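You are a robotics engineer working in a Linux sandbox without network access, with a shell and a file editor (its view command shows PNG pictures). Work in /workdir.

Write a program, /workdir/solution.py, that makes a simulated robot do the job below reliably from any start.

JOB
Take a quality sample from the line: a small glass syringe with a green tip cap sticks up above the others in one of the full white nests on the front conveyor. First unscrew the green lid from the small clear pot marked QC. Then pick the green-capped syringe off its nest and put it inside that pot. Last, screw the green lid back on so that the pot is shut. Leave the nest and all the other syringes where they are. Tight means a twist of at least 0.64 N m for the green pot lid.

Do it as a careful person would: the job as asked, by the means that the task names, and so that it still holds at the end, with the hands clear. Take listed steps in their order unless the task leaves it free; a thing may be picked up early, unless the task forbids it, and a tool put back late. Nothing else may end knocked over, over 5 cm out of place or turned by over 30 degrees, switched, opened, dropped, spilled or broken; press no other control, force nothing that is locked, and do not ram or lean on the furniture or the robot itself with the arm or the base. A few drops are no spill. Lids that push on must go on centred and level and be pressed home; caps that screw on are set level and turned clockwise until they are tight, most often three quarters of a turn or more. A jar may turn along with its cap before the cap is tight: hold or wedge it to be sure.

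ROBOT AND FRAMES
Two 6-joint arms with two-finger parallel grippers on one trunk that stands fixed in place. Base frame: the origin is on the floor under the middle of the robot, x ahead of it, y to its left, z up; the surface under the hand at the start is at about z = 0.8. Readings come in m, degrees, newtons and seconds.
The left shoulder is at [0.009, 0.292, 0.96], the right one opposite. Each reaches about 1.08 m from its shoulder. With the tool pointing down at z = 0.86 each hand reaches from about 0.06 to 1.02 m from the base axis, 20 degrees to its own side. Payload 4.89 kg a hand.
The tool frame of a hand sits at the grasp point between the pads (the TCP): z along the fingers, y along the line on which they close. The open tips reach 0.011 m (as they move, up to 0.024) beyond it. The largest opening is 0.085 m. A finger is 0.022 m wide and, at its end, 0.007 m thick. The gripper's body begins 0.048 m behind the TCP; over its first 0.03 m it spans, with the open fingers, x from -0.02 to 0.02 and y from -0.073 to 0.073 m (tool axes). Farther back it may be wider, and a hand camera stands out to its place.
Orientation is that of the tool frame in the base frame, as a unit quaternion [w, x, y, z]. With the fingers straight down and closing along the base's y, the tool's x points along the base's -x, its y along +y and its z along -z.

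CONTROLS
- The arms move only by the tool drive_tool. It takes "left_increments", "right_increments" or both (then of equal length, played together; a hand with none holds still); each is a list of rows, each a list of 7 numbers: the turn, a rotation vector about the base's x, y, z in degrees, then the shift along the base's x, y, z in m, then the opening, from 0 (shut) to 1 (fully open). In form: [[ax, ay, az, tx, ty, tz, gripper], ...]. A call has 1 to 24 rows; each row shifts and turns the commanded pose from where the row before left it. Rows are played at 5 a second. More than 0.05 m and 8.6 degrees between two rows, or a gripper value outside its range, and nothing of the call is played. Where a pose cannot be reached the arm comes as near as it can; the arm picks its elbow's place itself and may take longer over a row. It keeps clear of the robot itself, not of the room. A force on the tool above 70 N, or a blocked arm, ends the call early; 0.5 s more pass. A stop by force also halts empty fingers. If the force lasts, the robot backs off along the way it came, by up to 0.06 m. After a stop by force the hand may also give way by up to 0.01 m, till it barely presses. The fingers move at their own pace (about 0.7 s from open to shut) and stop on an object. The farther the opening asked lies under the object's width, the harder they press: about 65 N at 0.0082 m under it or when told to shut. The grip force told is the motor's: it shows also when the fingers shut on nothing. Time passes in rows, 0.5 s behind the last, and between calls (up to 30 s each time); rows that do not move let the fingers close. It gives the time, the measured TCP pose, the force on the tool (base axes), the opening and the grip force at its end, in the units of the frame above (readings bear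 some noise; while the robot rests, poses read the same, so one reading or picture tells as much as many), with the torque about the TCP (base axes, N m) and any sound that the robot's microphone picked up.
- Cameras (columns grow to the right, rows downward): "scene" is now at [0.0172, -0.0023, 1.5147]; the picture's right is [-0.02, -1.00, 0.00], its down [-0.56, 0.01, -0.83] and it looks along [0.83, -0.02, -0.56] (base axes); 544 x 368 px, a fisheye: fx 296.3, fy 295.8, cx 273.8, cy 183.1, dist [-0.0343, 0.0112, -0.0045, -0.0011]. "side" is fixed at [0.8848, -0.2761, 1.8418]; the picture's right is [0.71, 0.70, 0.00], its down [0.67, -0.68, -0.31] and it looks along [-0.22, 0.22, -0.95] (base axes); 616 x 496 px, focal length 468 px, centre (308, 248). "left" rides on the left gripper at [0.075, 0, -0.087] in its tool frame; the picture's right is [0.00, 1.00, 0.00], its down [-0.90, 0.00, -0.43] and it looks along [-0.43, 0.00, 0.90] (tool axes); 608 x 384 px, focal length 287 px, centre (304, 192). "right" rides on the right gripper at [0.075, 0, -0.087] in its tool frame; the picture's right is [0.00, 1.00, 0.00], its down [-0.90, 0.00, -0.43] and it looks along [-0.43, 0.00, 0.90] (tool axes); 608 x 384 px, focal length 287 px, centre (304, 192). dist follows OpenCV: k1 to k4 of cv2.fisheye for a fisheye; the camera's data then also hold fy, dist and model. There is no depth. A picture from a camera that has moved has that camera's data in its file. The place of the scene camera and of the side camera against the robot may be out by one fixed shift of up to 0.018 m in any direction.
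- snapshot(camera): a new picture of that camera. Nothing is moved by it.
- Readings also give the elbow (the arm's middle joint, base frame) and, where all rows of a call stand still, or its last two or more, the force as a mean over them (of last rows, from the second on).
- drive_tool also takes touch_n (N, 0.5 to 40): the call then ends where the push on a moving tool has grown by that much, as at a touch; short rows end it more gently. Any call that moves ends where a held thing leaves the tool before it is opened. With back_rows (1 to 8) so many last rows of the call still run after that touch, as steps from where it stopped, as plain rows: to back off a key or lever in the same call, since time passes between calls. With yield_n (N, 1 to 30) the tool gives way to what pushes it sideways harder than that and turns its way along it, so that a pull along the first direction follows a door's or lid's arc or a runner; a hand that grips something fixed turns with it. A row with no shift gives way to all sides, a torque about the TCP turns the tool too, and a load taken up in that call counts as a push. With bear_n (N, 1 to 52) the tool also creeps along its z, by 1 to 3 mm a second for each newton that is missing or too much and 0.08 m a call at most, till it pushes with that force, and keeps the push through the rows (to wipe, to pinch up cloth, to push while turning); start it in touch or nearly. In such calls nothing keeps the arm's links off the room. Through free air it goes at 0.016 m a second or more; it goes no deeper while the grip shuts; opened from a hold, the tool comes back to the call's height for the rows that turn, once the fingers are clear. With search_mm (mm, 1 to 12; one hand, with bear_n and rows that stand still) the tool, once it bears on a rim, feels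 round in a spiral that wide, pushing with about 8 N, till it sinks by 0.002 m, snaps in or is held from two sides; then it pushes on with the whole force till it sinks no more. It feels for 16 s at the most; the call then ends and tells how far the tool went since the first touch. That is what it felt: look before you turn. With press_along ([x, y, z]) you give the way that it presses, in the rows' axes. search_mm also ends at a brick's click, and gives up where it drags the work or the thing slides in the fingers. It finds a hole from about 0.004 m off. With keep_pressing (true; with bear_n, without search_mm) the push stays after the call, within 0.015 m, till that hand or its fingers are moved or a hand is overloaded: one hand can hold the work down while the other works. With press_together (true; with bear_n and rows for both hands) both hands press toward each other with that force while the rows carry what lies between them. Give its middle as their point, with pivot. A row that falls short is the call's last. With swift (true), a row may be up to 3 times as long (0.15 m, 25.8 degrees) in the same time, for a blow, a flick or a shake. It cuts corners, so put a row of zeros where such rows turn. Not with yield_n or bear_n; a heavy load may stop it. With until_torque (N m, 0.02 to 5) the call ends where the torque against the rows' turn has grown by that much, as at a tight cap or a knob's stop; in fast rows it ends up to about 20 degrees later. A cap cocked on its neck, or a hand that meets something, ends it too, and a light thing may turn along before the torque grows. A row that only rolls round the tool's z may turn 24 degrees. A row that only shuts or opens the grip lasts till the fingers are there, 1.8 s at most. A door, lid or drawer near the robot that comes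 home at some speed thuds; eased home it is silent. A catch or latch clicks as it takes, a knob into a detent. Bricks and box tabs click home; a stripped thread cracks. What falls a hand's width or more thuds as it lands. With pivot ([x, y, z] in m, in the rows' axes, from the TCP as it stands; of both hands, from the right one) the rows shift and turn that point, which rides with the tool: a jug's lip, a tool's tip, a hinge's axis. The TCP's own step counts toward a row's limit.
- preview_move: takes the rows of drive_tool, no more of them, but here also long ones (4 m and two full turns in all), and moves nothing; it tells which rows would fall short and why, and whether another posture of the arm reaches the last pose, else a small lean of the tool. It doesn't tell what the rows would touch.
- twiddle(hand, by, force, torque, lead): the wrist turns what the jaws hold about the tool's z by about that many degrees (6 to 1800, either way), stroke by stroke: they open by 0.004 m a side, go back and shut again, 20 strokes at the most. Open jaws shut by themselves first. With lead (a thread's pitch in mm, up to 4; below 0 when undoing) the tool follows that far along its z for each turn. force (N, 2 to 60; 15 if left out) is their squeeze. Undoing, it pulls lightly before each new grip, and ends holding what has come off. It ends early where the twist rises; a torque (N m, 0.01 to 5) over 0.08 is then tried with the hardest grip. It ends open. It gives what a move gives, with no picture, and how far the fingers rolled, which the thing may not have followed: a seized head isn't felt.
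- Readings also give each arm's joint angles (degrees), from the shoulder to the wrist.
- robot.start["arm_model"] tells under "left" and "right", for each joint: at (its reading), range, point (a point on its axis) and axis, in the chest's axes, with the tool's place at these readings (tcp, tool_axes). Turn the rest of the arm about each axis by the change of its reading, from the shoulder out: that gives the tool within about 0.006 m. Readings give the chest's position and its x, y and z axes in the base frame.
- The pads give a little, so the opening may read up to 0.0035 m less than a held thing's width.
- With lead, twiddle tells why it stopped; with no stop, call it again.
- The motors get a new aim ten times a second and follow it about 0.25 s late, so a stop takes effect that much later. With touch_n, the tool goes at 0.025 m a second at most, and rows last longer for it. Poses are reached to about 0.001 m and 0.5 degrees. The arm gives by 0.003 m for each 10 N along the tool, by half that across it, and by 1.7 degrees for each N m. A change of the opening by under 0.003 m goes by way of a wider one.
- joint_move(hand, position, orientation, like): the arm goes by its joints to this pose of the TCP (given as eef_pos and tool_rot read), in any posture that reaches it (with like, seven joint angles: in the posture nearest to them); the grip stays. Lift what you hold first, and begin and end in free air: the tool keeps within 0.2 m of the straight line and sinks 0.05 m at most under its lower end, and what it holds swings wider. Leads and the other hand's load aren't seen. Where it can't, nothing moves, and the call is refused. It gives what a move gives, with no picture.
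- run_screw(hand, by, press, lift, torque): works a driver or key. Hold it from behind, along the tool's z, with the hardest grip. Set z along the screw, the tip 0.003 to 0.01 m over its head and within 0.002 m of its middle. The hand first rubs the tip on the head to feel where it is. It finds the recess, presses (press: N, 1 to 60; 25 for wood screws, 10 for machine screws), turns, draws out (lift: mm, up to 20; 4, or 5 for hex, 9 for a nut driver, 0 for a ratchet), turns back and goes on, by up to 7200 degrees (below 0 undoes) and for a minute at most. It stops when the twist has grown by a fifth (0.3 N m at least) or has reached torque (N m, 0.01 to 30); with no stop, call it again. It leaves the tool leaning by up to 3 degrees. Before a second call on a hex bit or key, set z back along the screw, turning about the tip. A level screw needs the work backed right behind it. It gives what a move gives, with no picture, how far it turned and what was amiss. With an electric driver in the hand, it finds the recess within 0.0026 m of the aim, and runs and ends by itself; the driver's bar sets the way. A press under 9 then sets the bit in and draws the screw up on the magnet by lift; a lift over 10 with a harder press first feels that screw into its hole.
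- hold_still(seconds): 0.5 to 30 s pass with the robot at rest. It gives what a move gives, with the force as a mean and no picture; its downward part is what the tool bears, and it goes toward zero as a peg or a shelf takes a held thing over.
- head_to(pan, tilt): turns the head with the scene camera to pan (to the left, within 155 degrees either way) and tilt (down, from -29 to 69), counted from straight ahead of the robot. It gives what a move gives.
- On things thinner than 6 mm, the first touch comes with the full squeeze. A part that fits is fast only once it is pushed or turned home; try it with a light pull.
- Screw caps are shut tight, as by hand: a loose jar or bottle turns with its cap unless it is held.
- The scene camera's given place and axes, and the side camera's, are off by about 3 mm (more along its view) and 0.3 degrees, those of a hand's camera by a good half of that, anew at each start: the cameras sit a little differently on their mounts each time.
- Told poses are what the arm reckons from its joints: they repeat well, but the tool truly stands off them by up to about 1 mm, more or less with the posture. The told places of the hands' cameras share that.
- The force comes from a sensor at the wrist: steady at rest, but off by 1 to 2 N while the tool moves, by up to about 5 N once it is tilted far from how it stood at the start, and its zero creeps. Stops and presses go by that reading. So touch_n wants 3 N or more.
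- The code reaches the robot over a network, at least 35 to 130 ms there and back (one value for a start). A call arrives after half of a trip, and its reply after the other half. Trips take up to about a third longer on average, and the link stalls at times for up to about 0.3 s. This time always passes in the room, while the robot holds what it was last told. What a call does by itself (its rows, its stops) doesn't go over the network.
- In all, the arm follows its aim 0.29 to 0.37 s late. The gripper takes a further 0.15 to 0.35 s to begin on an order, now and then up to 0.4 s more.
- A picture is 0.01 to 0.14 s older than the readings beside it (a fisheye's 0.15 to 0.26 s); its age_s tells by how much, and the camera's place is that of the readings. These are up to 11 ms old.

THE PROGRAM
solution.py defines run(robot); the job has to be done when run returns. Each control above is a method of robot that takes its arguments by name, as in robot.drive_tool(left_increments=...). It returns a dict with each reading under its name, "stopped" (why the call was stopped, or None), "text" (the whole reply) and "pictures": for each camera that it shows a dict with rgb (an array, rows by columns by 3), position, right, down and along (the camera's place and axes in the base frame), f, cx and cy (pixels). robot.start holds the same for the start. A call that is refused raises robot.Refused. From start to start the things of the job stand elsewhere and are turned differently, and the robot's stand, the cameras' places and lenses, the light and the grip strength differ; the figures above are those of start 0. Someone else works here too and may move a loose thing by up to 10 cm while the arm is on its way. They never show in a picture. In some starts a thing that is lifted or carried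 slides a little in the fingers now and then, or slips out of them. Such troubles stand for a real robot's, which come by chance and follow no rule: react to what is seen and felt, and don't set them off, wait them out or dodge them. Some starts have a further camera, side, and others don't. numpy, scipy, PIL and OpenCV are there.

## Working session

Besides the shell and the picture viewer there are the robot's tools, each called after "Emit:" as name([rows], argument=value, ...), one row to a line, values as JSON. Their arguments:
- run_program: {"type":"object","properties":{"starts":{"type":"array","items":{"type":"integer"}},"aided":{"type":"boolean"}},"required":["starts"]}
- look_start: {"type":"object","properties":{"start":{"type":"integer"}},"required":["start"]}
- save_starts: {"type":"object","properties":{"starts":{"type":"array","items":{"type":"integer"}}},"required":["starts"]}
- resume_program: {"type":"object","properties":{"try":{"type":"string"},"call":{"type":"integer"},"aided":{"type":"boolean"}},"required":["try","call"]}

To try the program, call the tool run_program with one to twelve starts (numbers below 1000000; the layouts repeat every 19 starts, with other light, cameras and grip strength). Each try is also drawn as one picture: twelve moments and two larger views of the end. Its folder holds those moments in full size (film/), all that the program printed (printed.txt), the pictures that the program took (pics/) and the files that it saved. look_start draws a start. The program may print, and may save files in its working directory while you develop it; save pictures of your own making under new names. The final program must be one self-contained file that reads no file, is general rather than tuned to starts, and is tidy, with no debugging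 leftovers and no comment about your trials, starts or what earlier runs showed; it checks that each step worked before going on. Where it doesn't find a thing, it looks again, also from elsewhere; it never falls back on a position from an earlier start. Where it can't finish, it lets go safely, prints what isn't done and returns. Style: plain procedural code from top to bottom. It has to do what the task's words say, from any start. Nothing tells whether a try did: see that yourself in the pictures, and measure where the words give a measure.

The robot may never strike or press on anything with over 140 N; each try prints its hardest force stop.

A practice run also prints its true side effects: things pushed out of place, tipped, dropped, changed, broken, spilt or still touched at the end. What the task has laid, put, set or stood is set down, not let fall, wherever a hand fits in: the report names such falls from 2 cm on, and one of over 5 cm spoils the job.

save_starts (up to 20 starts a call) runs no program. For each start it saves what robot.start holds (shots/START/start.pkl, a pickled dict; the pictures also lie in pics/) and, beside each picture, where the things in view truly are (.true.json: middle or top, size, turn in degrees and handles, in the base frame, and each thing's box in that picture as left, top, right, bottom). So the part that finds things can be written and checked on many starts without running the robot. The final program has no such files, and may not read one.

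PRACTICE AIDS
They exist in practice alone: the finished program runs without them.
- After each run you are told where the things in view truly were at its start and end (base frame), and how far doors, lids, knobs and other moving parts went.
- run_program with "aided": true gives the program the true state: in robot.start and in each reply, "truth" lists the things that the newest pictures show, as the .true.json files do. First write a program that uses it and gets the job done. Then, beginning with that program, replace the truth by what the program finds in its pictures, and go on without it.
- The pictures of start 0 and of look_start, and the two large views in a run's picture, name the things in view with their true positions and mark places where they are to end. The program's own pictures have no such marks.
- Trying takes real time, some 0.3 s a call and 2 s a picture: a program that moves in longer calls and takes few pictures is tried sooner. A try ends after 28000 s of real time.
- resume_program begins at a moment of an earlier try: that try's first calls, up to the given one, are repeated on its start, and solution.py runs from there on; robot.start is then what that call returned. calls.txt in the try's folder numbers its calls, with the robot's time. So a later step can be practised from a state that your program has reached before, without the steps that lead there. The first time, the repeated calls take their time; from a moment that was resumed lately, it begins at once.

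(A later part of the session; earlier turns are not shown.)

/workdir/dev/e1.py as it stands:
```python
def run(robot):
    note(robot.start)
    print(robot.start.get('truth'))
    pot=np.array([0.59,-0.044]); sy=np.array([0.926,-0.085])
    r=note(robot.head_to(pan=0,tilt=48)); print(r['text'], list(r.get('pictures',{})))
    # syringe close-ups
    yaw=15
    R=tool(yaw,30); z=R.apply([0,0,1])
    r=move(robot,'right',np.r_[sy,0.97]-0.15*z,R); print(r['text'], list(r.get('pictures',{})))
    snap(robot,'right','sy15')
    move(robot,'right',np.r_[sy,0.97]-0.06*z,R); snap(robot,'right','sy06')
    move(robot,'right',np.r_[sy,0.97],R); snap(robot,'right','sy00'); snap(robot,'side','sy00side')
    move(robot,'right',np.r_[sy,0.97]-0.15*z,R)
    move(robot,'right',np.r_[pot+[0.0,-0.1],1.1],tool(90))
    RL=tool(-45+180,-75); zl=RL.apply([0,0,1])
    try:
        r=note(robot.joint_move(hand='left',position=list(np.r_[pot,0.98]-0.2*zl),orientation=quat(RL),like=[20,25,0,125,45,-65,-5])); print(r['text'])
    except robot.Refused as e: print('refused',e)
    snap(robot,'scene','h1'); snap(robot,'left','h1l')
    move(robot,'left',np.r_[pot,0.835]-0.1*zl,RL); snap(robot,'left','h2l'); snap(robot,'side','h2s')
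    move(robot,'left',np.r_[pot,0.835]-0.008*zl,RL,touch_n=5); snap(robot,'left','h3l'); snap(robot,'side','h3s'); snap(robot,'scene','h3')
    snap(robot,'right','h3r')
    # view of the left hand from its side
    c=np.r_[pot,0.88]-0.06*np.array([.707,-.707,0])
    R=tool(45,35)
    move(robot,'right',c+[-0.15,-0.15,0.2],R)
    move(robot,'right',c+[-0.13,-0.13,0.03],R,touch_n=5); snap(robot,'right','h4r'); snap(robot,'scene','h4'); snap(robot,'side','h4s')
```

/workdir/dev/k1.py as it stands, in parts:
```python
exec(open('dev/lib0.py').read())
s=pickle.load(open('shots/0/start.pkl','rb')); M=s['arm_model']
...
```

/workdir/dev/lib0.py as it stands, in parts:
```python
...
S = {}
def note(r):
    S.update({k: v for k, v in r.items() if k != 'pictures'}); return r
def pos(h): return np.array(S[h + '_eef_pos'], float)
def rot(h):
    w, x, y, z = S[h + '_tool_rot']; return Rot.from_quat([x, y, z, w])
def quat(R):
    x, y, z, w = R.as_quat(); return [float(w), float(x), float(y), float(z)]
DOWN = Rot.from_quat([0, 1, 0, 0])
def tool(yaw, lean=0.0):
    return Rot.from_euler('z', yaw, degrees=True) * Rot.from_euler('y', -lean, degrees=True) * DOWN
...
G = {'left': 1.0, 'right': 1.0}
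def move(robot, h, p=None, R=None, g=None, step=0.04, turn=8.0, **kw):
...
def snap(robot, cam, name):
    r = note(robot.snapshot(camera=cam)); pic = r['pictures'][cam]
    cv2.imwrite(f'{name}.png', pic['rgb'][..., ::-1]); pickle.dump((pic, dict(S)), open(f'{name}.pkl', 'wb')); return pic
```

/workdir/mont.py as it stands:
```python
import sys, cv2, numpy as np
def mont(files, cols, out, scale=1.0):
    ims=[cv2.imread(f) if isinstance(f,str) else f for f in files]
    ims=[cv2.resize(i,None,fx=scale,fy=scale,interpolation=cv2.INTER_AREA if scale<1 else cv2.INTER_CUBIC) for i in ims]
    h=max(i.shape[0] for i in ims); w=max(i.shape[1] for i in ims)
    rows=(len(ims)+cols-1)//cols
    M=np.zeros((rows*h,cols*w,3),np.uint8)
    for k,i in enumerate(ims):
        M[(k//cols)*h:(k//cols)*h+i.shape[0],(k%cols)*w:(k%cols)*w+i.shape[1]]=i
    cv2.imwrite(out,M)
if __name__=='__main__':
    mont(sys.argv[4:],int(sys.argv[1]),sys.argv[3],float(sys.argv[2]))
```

View /workdir/v/a.png

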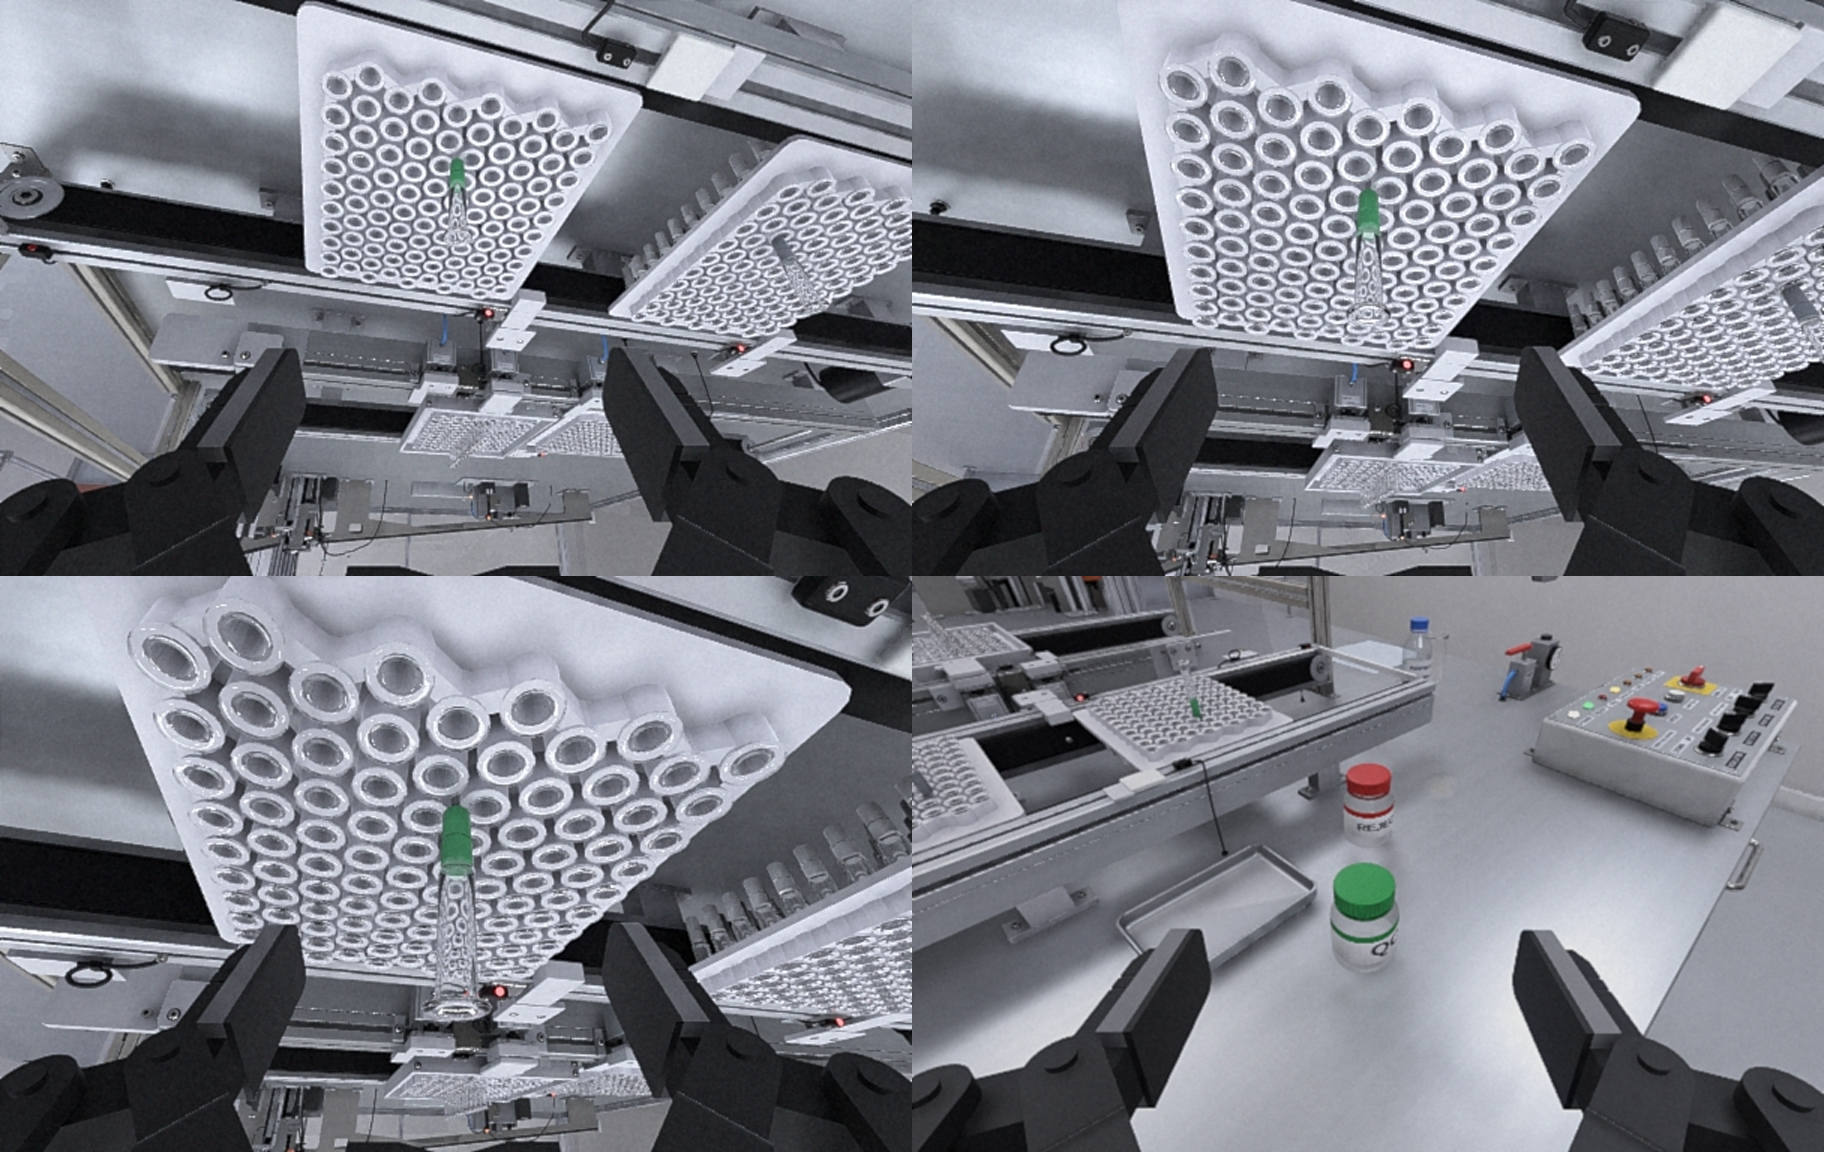

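View /workdir/v/b.png

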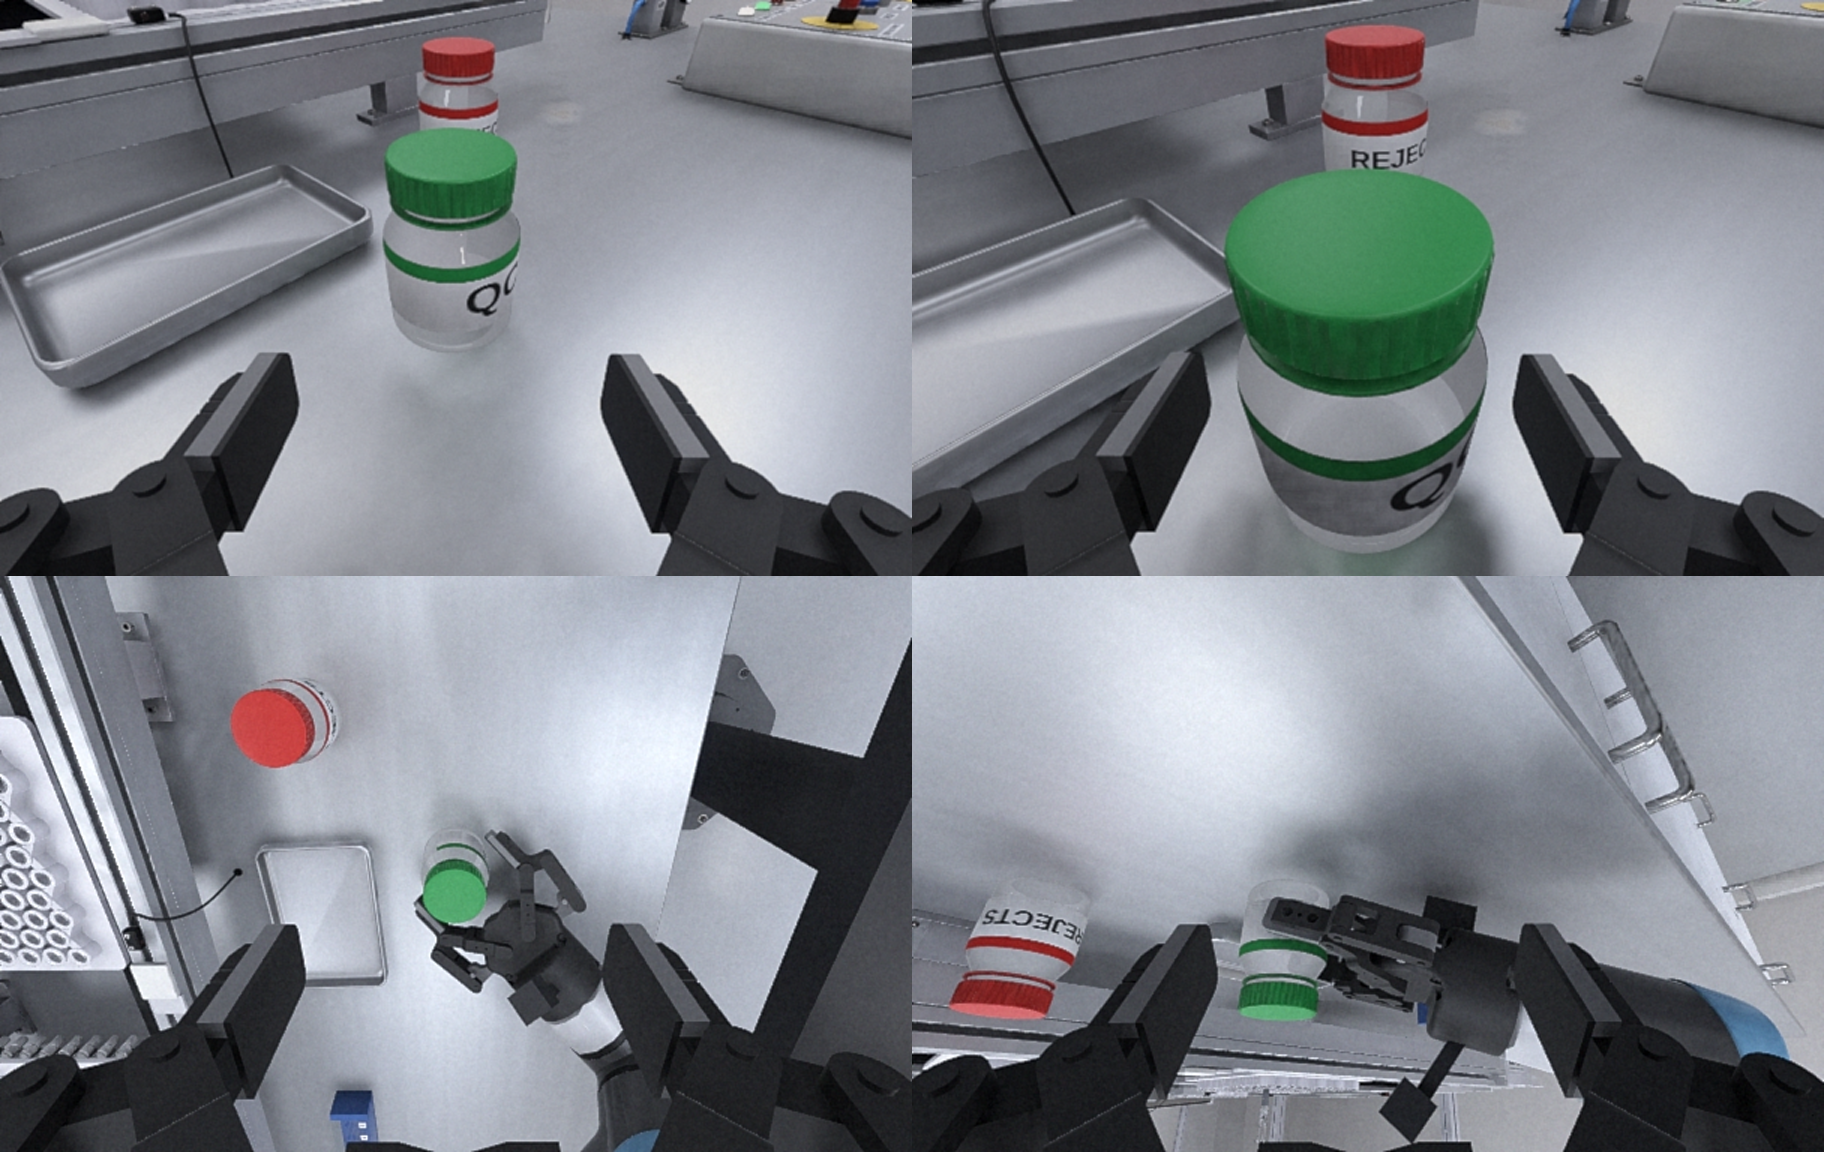

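```bash
cd /workdir; cat > dev/ortho.py <<'E'
exec(open('dev/lib0.py').read())
def project(pic,P):
    d=np.asarray(P,float)-pic['position']; x=d@pic['right']; y=d@pic['down']; z=d@pic['along']
    if pic.get('model')=='fisheye':
        r=np.hypot(x,y); th=np.arctan2(r,z); k=pic['dist']; s=th*(1+k[0]*th**2+k[1]*th**4+k[2]*th**6+k[3]*th**8)/np.maximum(r,1e-9)
        return np.stack([pic['cx']+pic['f']*x*s, pic['cy']+pic['fy']*y*s],-1)
    return np.stack([pic['cx']+pic['f']*x/z, pic['cy']+pic['f']*y/z],-1)
def ortho(pic,o,u,v,ur,vr,ppm=5,grid=10):
    a=np.arange(ur[0]*ppm,ur[1]*ppm)/ppm; b=np.arange(vr[1]*ppm,vr[0]*ppm,-1)/ppm
    P=np.array(o)+a[None,:,None]*np.array(u)/1e3+b[:,None,None]*np.array(v)/1e3
    m=(project(pic,P)-0.5).astype(np.float32)
    im=cv2.remap(pic['rgb'][...,::-1].copy(),m[...,0],m[...,1],cv2.INTER_CUBIC); g=im.copy()
    for t in range(-(-ur[0]//grid)*grid,ur[1],grid):
        x=int((t-ur[0])*ppm); cv2.line(g,(x,0),(x,g.shape[0]),(0,255,255),1); cv2.putText(im,str(t),(x+2,12),0,.4,(0,0,255))
    for t in range(-(-vr[0]//grid)*grid,vr[1],grid):
        y=int((vr[1]-t)*ppm); cv2.line(g,(0,y),(g.shape[1],y),(0,255,255),1); cv2.putText(im,str(t),(2,y-2),0,.4,(0,0,255))
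    return cv2.addWeighted(im,.8,g,.2,0)
E
cat > dev/m1.py <<'E'
exec(open('dev/ortho.py').read())
from mont import mont
r='runs/002_start0/'
pic,s=pickle.load(open(r+'h4r.pkl','rb')); S.update(s)
R=rot('left').as_matrix(); print(pos('left'),R)
a=ortho(pic,pos('left'),R[:,2],R[:,0],(-170,60),(-90,120),4)
d=np.array([.59,-.044,0])-pic['position']; d[2]=0; d/=np.linalg.norm(d)
b=ortho(pic,[.59,-.044,.8],np.cross(d,[0,0,1]),[0,0,1],(-40,40),(-10,100),8)
pic,s=pickle.load(open(r+'sy00.pkl','rb')); S.update(s); print(pos('right'))
R=rot('right').as_matrix()
c=ortho(pic,[.926,-.085,.916],R[:,1],[0,0,1],(-20,20),(-5,75),11,5)
cv2.imwrite('v/a.png',np.hstack([np.pad(i,((0,880-i.shape[0]),(0,0),(0,0))) for i in (a,b,c)]))
E
PYTHONPATH=. python3 dev/m1.py
```

```text
Traceback (most recent call last):
  File "/workdir/dev/m1.py", line 1, in <module>
    exec(open('dev/ortho.py').read())
    ~~~~^^^^^^^^^^^^^^^^^^^^^^^^^^^^^
  File "<string>", line 1, in <module>
  File "<string>", line 1, in <module>
ModuleNotFoundError: No module named 'cv2'
```

View /workdir/v/a.png

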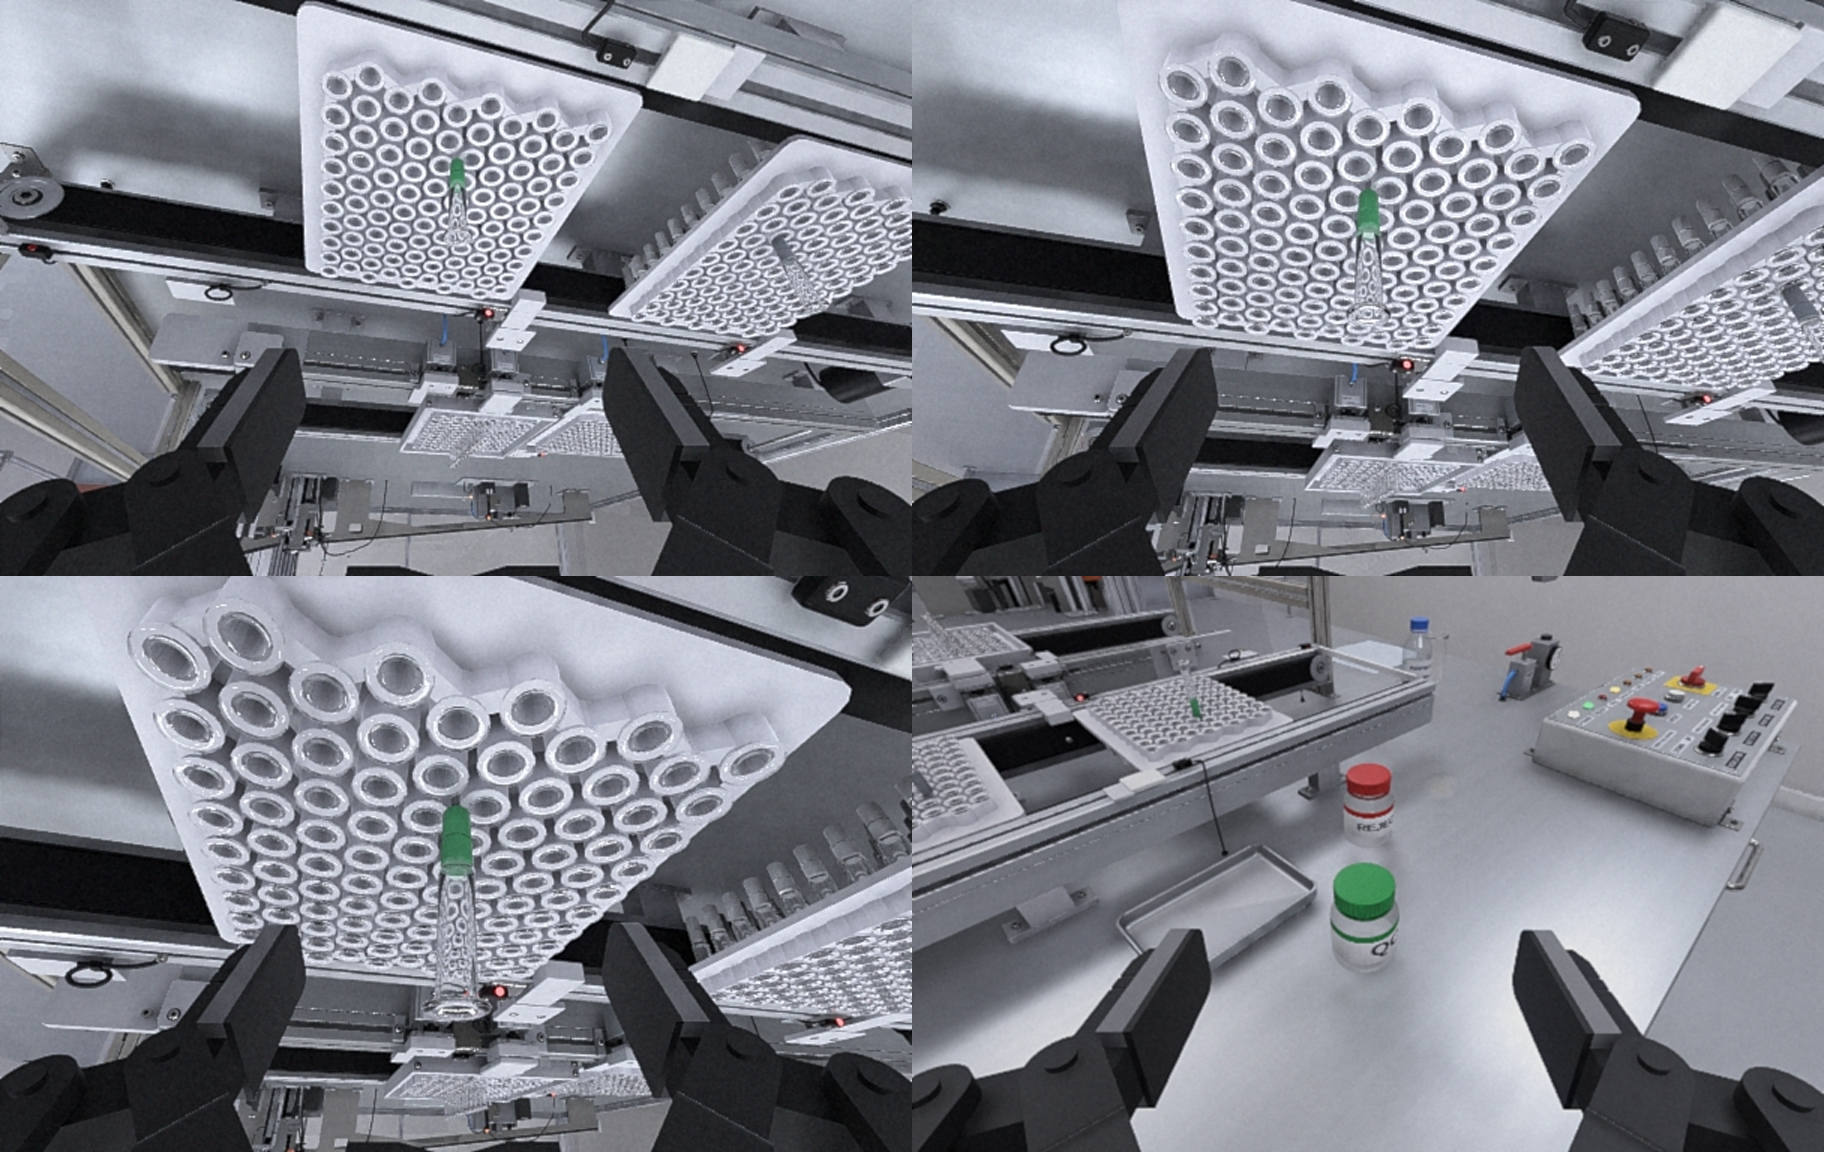

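```bash
cd /workdir; sed -i '/from mont/d' dev/m1.py; python3 dev/m1.py
```

```text
[ 0.585  -0.0387  0.837 ] [[ 0.177  -0.702   0.6898]
 [-0.1862 -0.7121 -0.677 ]
 [ 0.9664 -0.0086 -0.2567]]
[ 0.9266 -0.085   0.9704]
```

View /workdir/v/a.png

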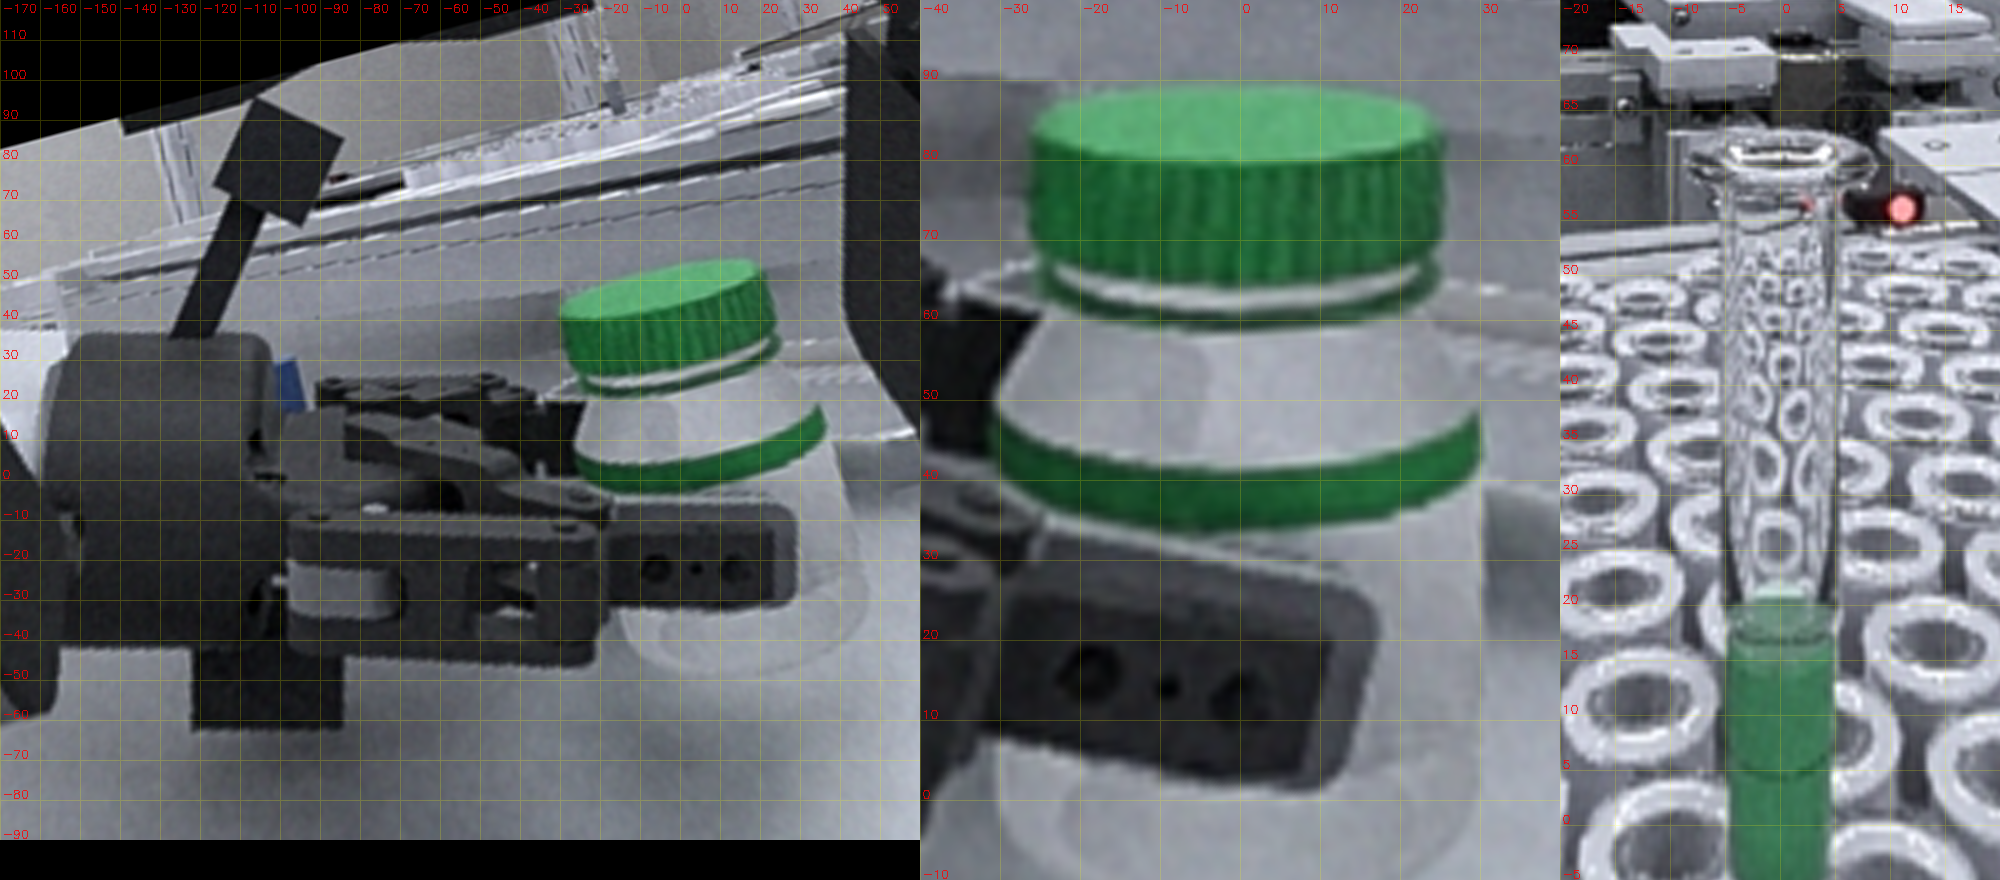

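```bash
cd /workdir; cat >> dev/lib0.py <<'E'
def st(tag):
    print(tag, 't', S['t'], 'R', pos('right'), 'yaw', round((rot('right')*DOWN.inv()).as_euler('zyx',degrees=True)[0],1), 'F', S['right_force'], 'T', S['right_ft_torque'], 'w', S['right_gripper_width'], S['right_grasp_force'], '| L', pos('left'), S['left_force'], S['left_ft_torque'], S['left_gripper_width'], S['left_grasp_force'], S['stopped'], [l for l in S['text'].split('\n') if not l.startswith(('left_','right_','chest','head','t:','right joints','left joints'))])
def tr(*names):
    for t in S.get('truth') or []:
        if t['name'] in names: print('    TRUE', t['name'], t['centre'], t.get('yaw'), t.get('tilt'), t.get('foot_top_z'))
def grip(robot,h,g):
    G[h]=g; return note(robot.drive_tool(**{h+'_increments':[[0,0,0,0,0,0,g]]*3}))
E
cat > dev/e2.py <<'E'
def run(robot):
    note(robot.start)
    pot=np.array([0.59,-0.044])
    note(robot.head_to(pan=0,tilt=48))
    az=-56
    RL=tool(az+180,-70); zl=RL.apply([0,0,1])
    note(robot.joint_move(hand='left',position=list(np.r_[pot,0.95]-0.2*zl),orientation=quat(RL),like=[20,25,0,125,45,-65,-5]))
    move(robot,'left',np.r_[pot,0.833]-0.1*zl,RL); snap(robot,'left','l1')
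    move(robot,'left',np.r_[pot,0.833]-0.008*zl,RL,step=0.02); st('at'); snap(robot,'left','l2')
    grip(robot,'left',0.0); st('held'); snap(robot,'left','l3'); tr('green pot lid','quality sample pot')
    for i,y in enumerate((az+225,az+180,az+135)):
        move(robot,'right',np.r_[pot,1.0],tool(y)); snap(robot,'right',f'ra{i}')
        move(robot,'right',np.r_[pot,0.92],tool(y),step=.02); snap(robot,'right',f'rb{i}'); st('above')
    move(robot,'right',np.r_[pot,0.893],tool(y),touch_n=5); st('down'); snap(robot,'right','rc')
    for k in range(8):
        grip(robot,'right',0.0); st('grip')
        if k==0: snap(robot,'right','rd')
        for j in range(3):
            note(robot.drive_tool(right_increments=[[0,0,6,0,0,0.003*6/360,0]]*5)); st(f'turn{k}.{j}')
        snap(robot,'left',f't{k}'); tr('green pot lid','quality sample pot')
        p=pos('right')
        note(robot.drive_tool(right_increments=[[0,0,0,0,0,0.001,0]]*3)); st('pull')
        if S['right_force'][2]>-2.5:
            break
        grip(robot,'right',0.76)
        move(robot,'right',np.r_[pot,p[2]],tool(y)); st('back')
    move(robot,'right',pos('right')+[0,0,0.03],touch_n=8); st('lift'); snap(robot,'left','off'); tr('green pot lid','quality sample pot'); snap(robot,'right','offr')
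E
cat dev/lib0.py dev/e2.py > solution.py
```

```text
(no output)
```

Emit:
run_program(starts=[0], aided=true)

```text
start 0: the program ran to its end; ended at 80 s after 56 calls; force stops 0; side effects: qc pot is still touched; qc pot/cap is still touched; picture: runs/003_start0/film.png
truly, at the start (base frame, m): quality sample pot middle [0.59, -0.044, 0.841], turned -90.0 degrees; green capped syringe middle [0.926, -0.085, 0.948], turned -90.0 degrees; front right syringe nest middle [0.976, -0.085, 0.906], turned -90.0 degrees; red emergency stop button middle [0.557, -0.545, 0.907], slid to 0.0 (shut 0.0, open 0.007); red pot lid middle [0.715, -0.174, 0.879], turned -90.0 degrees; row lifter switch middle [0.462, -0.545, 0.888], turned to 45.0 degrees (shut -45.0, open 45.0); reject pot middle [0.715, -0.174, 0.841], turned -90.0 degrees; blue reset button middle [0.555, -0.635, 0.885], slid to -0.0 (shut 0.0, open 0.004); green pot lid middle [0.59, -0.044, 0.879], turned -90.0 degrees; nest stops switch middle [0.462, -0.635, 0.888], turned to -45.0 degrees (shut -45.0, open 45.0); syringe middle [0.893, -0.163, 0.884], turned -90.0 degrees; syringe middle [0.883, -0.145, 0.884], turned -90.0 degrees; syringe middle [0.913, -0.163, 0.884], turned -90.0 degrees; syringe middle [0.903, -0.145, 0.884], turned -90.0 degrees; syringe middle [0.893, -0.128, 0.884], turned -90.0 degrees; syringe middle [0.883, -0.111, 0.884], turned -90.0 degrees
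truly, at the end (base frame, m): quality sample pot middle [0.59, -0.045, 0.842], turned -90.0 degrees; green capped syringe middle [0.926, -0.085, 0.948], turned -90.0 degrees; front right syringe nest middle [0.976, -0.085, 0.906], turned -90.0 degrees; green pot lid middle [0.59, -0.044, 0.916], turned -91.0 degrees; steel tray middle [0.722, 0.026, 0.809], turned -88.0 degrees; reject pot middle [0.715, -0.174, 0.841], turned -90.0 degrees; red pot lid middle [0.715, -0.174, 0.879], turned -90.0 degrees; syringe middle [0.883, -0.042, 0.884], turned -90.0 degrees; syringe middle [0.883, -0.077, 0.884], turned -90.0 degrees; syringe middle [0.883, -0.008, 0.884], turned -90.0 degrees; syringe middle [0.883, -0.111, 0.884], turned -90.0 degrees; syringe middle [0.893, -0.059, 0.884], turned -90.0 degrees; syringe middle [0.893, -0.025, 0.884], turned -90.0 degrees; syringe middle [0.893, -0.094, 0.884], turned -90.0 degrees; syringe middle [0.883, -0.145, 0.884], turned -90.0 degrees; syringe middle [0.903, -0.042, 0.884], turned -90.0 degrees
truly, parts that move: red emergency stop button slides from 0 (shut) to 7 (open) mm: 0 at the start, 0 to 0 on the way, 0 at the end; row lifter switch turns from -45 (shut) to 45 (open) degrees: 45 at the start, 45 to 45 on the way, 45 at the end; blue reset button slides from 0 (shut) to 4 (open) mm: -0 at the start, -0 to -0 on the way, -0 at the end; nest stops switch turns from -45 (shut) to 45 (open) degrees: -45 at the start, -45 to -45 on the way, -45 at the end
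] T [-0.05, 0.06, -0.02] w 0.0508 62.4 | L [ 0.586  -0.0381  0.8358] [1.0, -1.0, -1.7] [-0.34, -0.23, 0.19] 0.0597 62.9 None []
turn2.1 t 60.7 R [ 0.5899 -0.0437  0.9019] yaw 139.0 F [-0.5, -0.4, -0.7] T [0.04, 0.01, -0.05] w 0.0508 62.9 | L [ 0.5859 -0.0381  0.8357] [0.1, -0.8, -1.0] [-0.3, -0.32, 0.23] 0.0597 63.4 None []
turn2.2 t 62.4 R [ 0.59   -0.0439  0.9024] yaw 168.9 F [-2.7, -0.9, 0.1] T [0.07, 0.17, -0.05] w 0.0508 63.0 | L [ 0.5861 -0.0381  0.8358] [0.5, -1.6, -0.7] [-0.23, -0.25, 0.34] 0.0597 63.5 None []
    TRUE quality sample pot [0.59, -0.045, 0.842] -90.0 0 [0.8, 0.883]
    TRUE green pot lid [0.59, -0.044, 0.882] 179.0 0 [0.874, 0.89]
pull t 63.7 R [ 0.5901 -0.044   0.9033] yaw 168.9 F [-2.1, 0.2, -5.3] T [-0.02, 0.1, -0.01] w 0.0508 63.1 | L [ 0.5862 -0.038   0.8369] [0.5, -1.8, 2.2] [-0.24, -0.24, 0.31] 0.0597 62.6 None []
back t 70.0 R [ 0.59   -0.044   0.9053] yaw 79.0 F [-0.1, 0.4, 0.1] T [-0.06, -0.02, 0.02] w 0.0651 0.0 | L [ 0.5856 -0.0379  0.8358] [-0.9, -1.5, -1.5] [-0.24, -0.32, 0.18] 0.0597 63.0 None []
grip t 71.8 R [ 0.5896 -0.0439  0.9055] yaw 79.1 F [-0.3, -0.6, -0.8] T [0.08, 0.03, 0.01] w 0.05 62.4 | L [ 0.5858 -0.0379  0.8358] [0.1, -1.6, -0.7] [-0.16, -0.29, 0.21] 0.0597 63.0 None []
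turn3.0 t 73.5 R [ 0.59   -0.0439  0.9056] yaw 109.1 F [-0.3, 0.2, -0.3] T [-0.02, -0.01, 0.0] w 0.05 62.5 | L [ 0.5857 -0.0379  0.8358] [-0.6, -1.9, -1.0] [-0.19, -0.33, 0.25] 0.0597 63.3 None []
turn3.1 t 75.3 R [ 0.5899 -0.0439  0.9056] yaw 139.2 F [-0.2, 0.0, -0.3] T [-0.02, -0.04, 0.03] w 0.05 62.5 | L [ 0.5856 -0.0379  0.8358] [-0.9, -2.1, -1.3] [-0.21, -0.35, 0.25] 0.0597 63.2 None []
turn3.2 t 77.0 R [ 0.5898 -0.0437  0.9068] yaw 169.0 F [0.1, 0.2, 0.0] T [-0.03, 0.01, -0.01] w 0.05 62.7 | L [ 0.5856 -0.0379  0.8358] [-1.0, -2.0, -1.6] [-0.26, -0.36, 0.24] 0.0597 63.2 None []
    TRUE quality sample pot [0.59, -0.045, 0.842] -90.0 0 [0.8, 0.883]
    TRUE green pot lid [0.59, -0.044, 0.883] -91.0 0 [0.875, 0.891]
pull t 78.4 R [ 0.5904 -0.0436  0.9099] yaw 169.0 F [0.2, -0.2, -0.4] T [0.04, 0.05, -0.01] w 0.05 62.3 | L [ 0.5856 -0.0379  0.8358] [-0.9, -1.7, -1.5] [-0.29, -0.37, 0.19] 0.0597 63.7 None []
lift t 80.3 R [ 0.5898 -0.0435  0.9395] yaw 169.0 F [-0.2, 0.2, -0.6] T [-0.04, -0.04, 0.01] w 0.05 62.1 | L [ 0.5856 -0.0379  0.8358] [-0.8, -1.7, -1.7] [-0.27, -0.34, 0.19] 0.0597 62.7 None []
    TRUE quality sample pot [0.59, -0.045, 0.842] -90.0 0 [0.8, 0.883]
    TRUE green pot lid [0.59, -0.044, 0.916] -91.0 0 [0.908, 0.923]
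```

```bash
cd /workdir; cat $(ls -d runs/* | tail -1)/printed.txt
```

```text
at t 8.3 R [ 0.6434 -0.3705  1.0972] yaw 0.0 F [-0.2, 0.0, 0.0] T [0.0, -0.06, 0.01] w 0.0853 0.2 | L [ 0.5857 -0.0382  0.8356] [-1.4, -1.4, -2.8] [-0.23, -0.26, 0.23] 0.0853 0.1 None []
held t 10.9 R [ 0.6435 -0.3704  1.0972] yaw 0.0 F [-0.5, 0.1, 0.3] T [-0.03, -0.08, 0.02] w 0.0853 0.1 | L [ 0.5856 -0.0381  0.8358] [-0.8, -0.9, -2.9] [-0.25, -0.25, 0.12] 0.0597 63.1 None []
    TRUE quality sample pot [0.59, -0.045, 0.842] -90.0 0 [0.8, 0.883]
    TRUE green pot lid [0.59, -0.044, 0.879] -90.0 0 [0.871, 0.887]
above t 17.9 R [ 0.5903 -0.0443  0.9202] yaw 168.8 F [-0.1, 0.0, -0.2] T [0.01, -0.03, 0.02] w 0.0853 0.2 | L [ 0.5856 -0.0381  0.8358] [-2.0, -1.2, -2.6] [-0.24, -0.33, 0.26] 0.0597 63.0 None ['taken']
above t 21.4 R [ 0.5897 -0.0439  0.9204] yaw 123.9 F [-0.7, 0.6, 0.1] T [-0.09, -0.09, 0.01] w 0.0853 0.2 | L [ 0.5856 -0.0381  0.8358] [-1.5, -1.8, -3.1] [-0.26, -0.33, 0.25] 0.0597 63.6 None ['taken']
above t 25.2 R [ 0.5897 -0.0439  0.9201] yaw 78.9 F [0.1, 0.0, -0.1] T [-0.01, 0.04, 0.02] w 0.0853 0.0 | L [ 0.5856 -0.0381  0.8358] [-1.5, -1.4, -3.3] [-0.31, -0.34, 0.22] 0.0597 63.4 None ['taken']
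down t 27.1 R [ 0.5899 -0.044   0.893 ] yaw 79.4 F [-0.2, 0.4, 0.0] T [-0.08, -0.02, 0.02] w 0.0853 0.0 | L [ 0.5856 -0.0381  0.8358] [-1.4, -1.6, -3.5] [-0.29, -0.34, 0.23] 0.0597 63.1 None []
grip t 29.2 R [ 0.5898 -0.044   0.8932] yaw 79.4 F [-0.8, -0.3, -0.4] T [0.01, 0.06, 0.0] w 0.0508 63.6 | L [ 0.5858 -0.0381  0.8358] [0.1, -1.6, -3.3] [-0.3, -0.29, 0.19] 0.0597 63.2 None []
turn0.0 t 31.0 R [ 0.59   -0.0439  0.8935] yaw 109.1 F [0.0, -0.8, 0.3] T [0.06, 0.09, -0.01] w 0.0508 64.4 | L [ 0.5859 -0.038   0.8358] [-0.4, -1.1, -3.0] [-0.25, -0.24, 0.2] 0.0597 62.9 None []
turn0.1 t 32.7 R [ 0.59   -0.0439  0.8937] yaw 139.0 F [-0.8, -0.2, 0.1] T [0.02, 0.11, -0.04] w 0.0508 64.0 | L [ 0.5858 -0.0381  0.8358] [0.4, -1.2, -2.9] [-0.27, -0.22, 0.24] 0.0597 63.5 None []
turn0.2 t 34.4 R [ 0.5902 -0.0439  0.8943] yaw 169.2 F [-1.3, -0.3, -1.3] T [0.05, 0.06, -0.03] w 0.0508 63.6 | L [ 0.5861 -0.0381  0.8361] [-0.2, -1.7, -1.9] [-0.19, -0.28, 0.29] 0.0597 63.7 None []
    TRUE quality sample pot [0.59, -0.045, 0.842] -90.0 0 [0.8, 0.883]
    TRUE green pot lid [0.59, -0.044, 0.88] -1.0 0 [0.873, 0.888]
pull t 35.8 R [ 0.5896 -0.044   0.8957] yaw 169.1 F [0.0, 0.2, -5.8] T [-0.02, 0.04, -0.06] w 0.0508 63.8 | L [ 0.5856 -0.0383  0.8373] [-1.0, -1.6, 1.6] [-0.33, -0.35, 0.23] 0.0597 63.3 None []
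back t 41.4 R [ 0.5897 -0.0437  0.8966] yaw 79.3 F [0.3, -0.1, -0.3] T [0.03, 0.06, 0.02] w 0.0645 0.0 | L [ 0.5857 -0.038   0.8358] [-1.4, -1.3, -1.6] [-0.29, -0.36, 0.22] 0.0597 63.4 None []
grip t 43.3 R [ 0.5897 -0.044   0.8967] yaw 79.3 F [-0.6, 1.6, 2.5] T [0.15, 0.04, -0.03] w 0.05 64.0 | L [ 0.586  -0.0383  0.8358] [-0.1, -1.9, -1.2] [-0.23, -0.35, 0.26] 0.0597 63.1 None []
turn1.0 t 45.0 R [ 0.5899 -0.0436  0.8973] yaw 109.0 F [-2.3, 0.3, 0.0] T [0.19, 0.21, -0.05] w 0.05 63.8 | L [ 0.5861 -0.0381  0.8359] [0.5, -1.7, -0.7] [-0.45, -0.34, 0.29] 0.0597 63.2 None []
turn1.1 t 46.7 R [ 0.5895 -0.0438  0.8975] yaw 139.1 F [-1.3, -0.3, 0.7] T [0.03, 0.15, -0.04] w 0.05 63.2 | L [ 0.586  -0.0381  0.8358] [0.4, -1.3, -1.2] [-0.26, -0.4, 0.25] 0.0597 63.5 None []
turn1.2 t 48.4 R [ 0.5898 -0.0439  0.8978] yaw 169.3 F [-4.4, 0.2, 1.1] T [-0.06, 0.17, -0.02] w 0.05 64.0 | L [ 0.5859 -0.0382  0.8358] [2.6, -1.7, -1.8] [-0.26, -0.2, 0.25] 0.0597 62.8 None []
    TRUE quality sample pot [0.59, -0.045, 0.842] -90.0 0 [0.8, 0.883]
    TRUE green pot lid [0.59, -0.045, 0.881] 89.0 0 [0.873, 0.889]
pull t 49.8 R [ 0.5897 -0.0439  0.8989] yaw 169.2 F [-1.8, 0.5, -5.8] T [-0.07, 0.06, -0.04] w 0.05 63.4 | L [ 0.5862 -0.0384  0.8368] [-0.7, -1.2, 2.2] [-0.29, -0.43, 0.29] 0.0597 63.5 None []
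back t 55.4 R [ 0.5904 -0.0439  0.9011] yaw 79.0 F [0.0, -0.5, -0.3] T [0.05, -0.01, 0.0] w 0.0648 0.1 | L [ 0.5856 -0.0381  0.8357] [-1.2, -1.7, -1.1] [-0.22, -0.33, 0.19] 0.0597 63.0 None []
grip t 57.3 R [ 0.5899 -0.0438  0.9013] yaw 79.0 F [-0.7, -0.3, 2.1] T [0.02, 0.04, -0.01] w 0.0508 62.4 | L [ 0.5859 -0.0381  0.8357] [0.1, -1.4, -1.7] [-0.24, -0.37, 0.24] 0.0597 63.1 None []
turn2.0 t 59.0 R [ 0.5902 -0.0437  0.9016] yaw 108.9 F [-2.8, 0.3, -0.1] T [-0.05, 0.06, -0.02] w 0.0508 62.4 | L [ 0.586  -0.0381  0.8358] [1.0, -1.0, -1.7] [-0.34, -0.23, 0.19] 0.0597 62.9 None []
turn2.1 t 60.7 R [ 0.5899 -0.0437  0.9019] yaw 139.0 F [-0.5, -0.4, -0.7] T [0.04, 0.01, -0.05] w 0.0508 62.9 | L [ 0.5859 -0.0381  0.8357] [0.1, -0.8, -1.0] [-0.3, -0.32, 0.23] 0.0597 63.4 None []
turn2.2 t 62.4 R [ 0.59   -0.0439  0.9024] yaw 168.9 F [-2.7, -0.9, 0.1] T [0.07, 0.17, -0.05] w 0.0508 63.0 | L [ 0.5861 -0.0381  0.8358] [0.5, -1.6, -0.7] [-0.23, -0.25, 0.34] 0.0597 63.5 None []
    TRUE quality sample pot [0.59, -0.045, 0.842] -90.0 0 [0.8, 0.883]
    TRUE green pot lid [0.59, -0.044, 0.882] 179.0 0 [0.874, 0.89]
pull t 63.7 R [ 0.5901 -0.044   0.9033] yaw 168.9 F [-2.1, 0.2, -5.3] T [-0.02, 0.1, -0.01] w 0.0508 63.1 | L [ 0.5862 -0.038   0.8369] [0.5, -1.8, 2.2] [-0.24, -0.24, 0.31] 0.0597 62.6 None []
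back t 70.0 R [ 0.59   -0.044   0.9053] yaw 79.0 F [-0.1, 0.4, 0.1] T [-0.06, -0.02, 0.02] w 0.0651 0.0 | L [ 0.5856 -0.0379  0.8358] [-0.9, -1.5, -1.5] [-0.24, -0.32, 0.18] 0.0597 63.0 None []
grip t 71.8 R [ 0.5896 -0.0439  0.9055] yaw 79.1 F [-0.3, -0.6, -0.8] T [0.08, 0.03, 0.01] w 0.05 62.4 | L [ 0.5858 -0.0379  0.8358] [0.1, -1.6, -0.7] [-0.16, -0.29, 0.21] 0.0597 63.0 None []
turn3.0 t 73.5 R [ 0.59   -0.0439  0.9056] yaw 109.1 F [-0.3, 0.2, -0.3] T [-0.02, -0.01, 0.0] w 0.05 62.5 | L [ 0.5857 -0.0379  0.8358] [-0.6, -1.9, -1.0] [-0.19, -0.33, 0.25] 0.0597 63.3 None []
turn3.1 t 75.3 R [ 0.5899 -0.0439  0.9056] yaw 139.2 F [-0.2, 0.0, -0.3] T [-0.02, -0.04, 0.03] w 0.05 62.5 | L [ 0.5856 -0.0379  0.8358] [-0.9, -2.1, -1.3] [-0.21, -0.35, 0.25] 0.0597 63.2 None []
turn3.2 t 77.0 R [ 0.5898 -0.0437  0.9068] yaw 169.0 F [0.1, 0.2, 0.0] T [-0.03, 0.01, -0.01] w 0.05 62.7 | L [ 0.5856 -0.0379  0.8358] [-1.0, -2.0, -1.6] [-0.26, -0.36, 0.24] 0.0597 63.2 None []
    TRUE quality sample pot [0.59, -0.045, 0.842] -90.0 0 [0.8, 0.883]
    TRUE green pot lid [0.59, -0.044, 0.883] -91.0 0 [0.875, 0.891]
pull t 78.4 R [ 0.5904 -0.0436  0.9099] yaw 169.0 F [0.2, -0.2, -0.4] T [0.04, 0.05, -0.01] w 0.05 62.3 | L [ 0.5856 -0.0379  0.8358] [-0.9, -1.7, -1.5] [-0.29, -0.37, 0.19] 0.0597 63.7 None []
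lift t 80.3 R [ 0.5898 -0.0435  0.9395] yaw 169.0 F [-0.2, 0.2, -0.6] T [-0.04, -0.04, 0.01] w 0.05 62.1 | L [ 0.5856 -0.0379  0.8358] [-0.8, -1.7, -1.7] [-0.27, -0.34, 0.19] 0.0597 62.7 None []
    TRUE quality sample pot [0.59, -0.045, 0.842] -90.0 0 [0.8, 0.883]
    TRUE green pot lid [0.59, -0.044, 0.916] -91.0 0 [0.908, 0.923]
```

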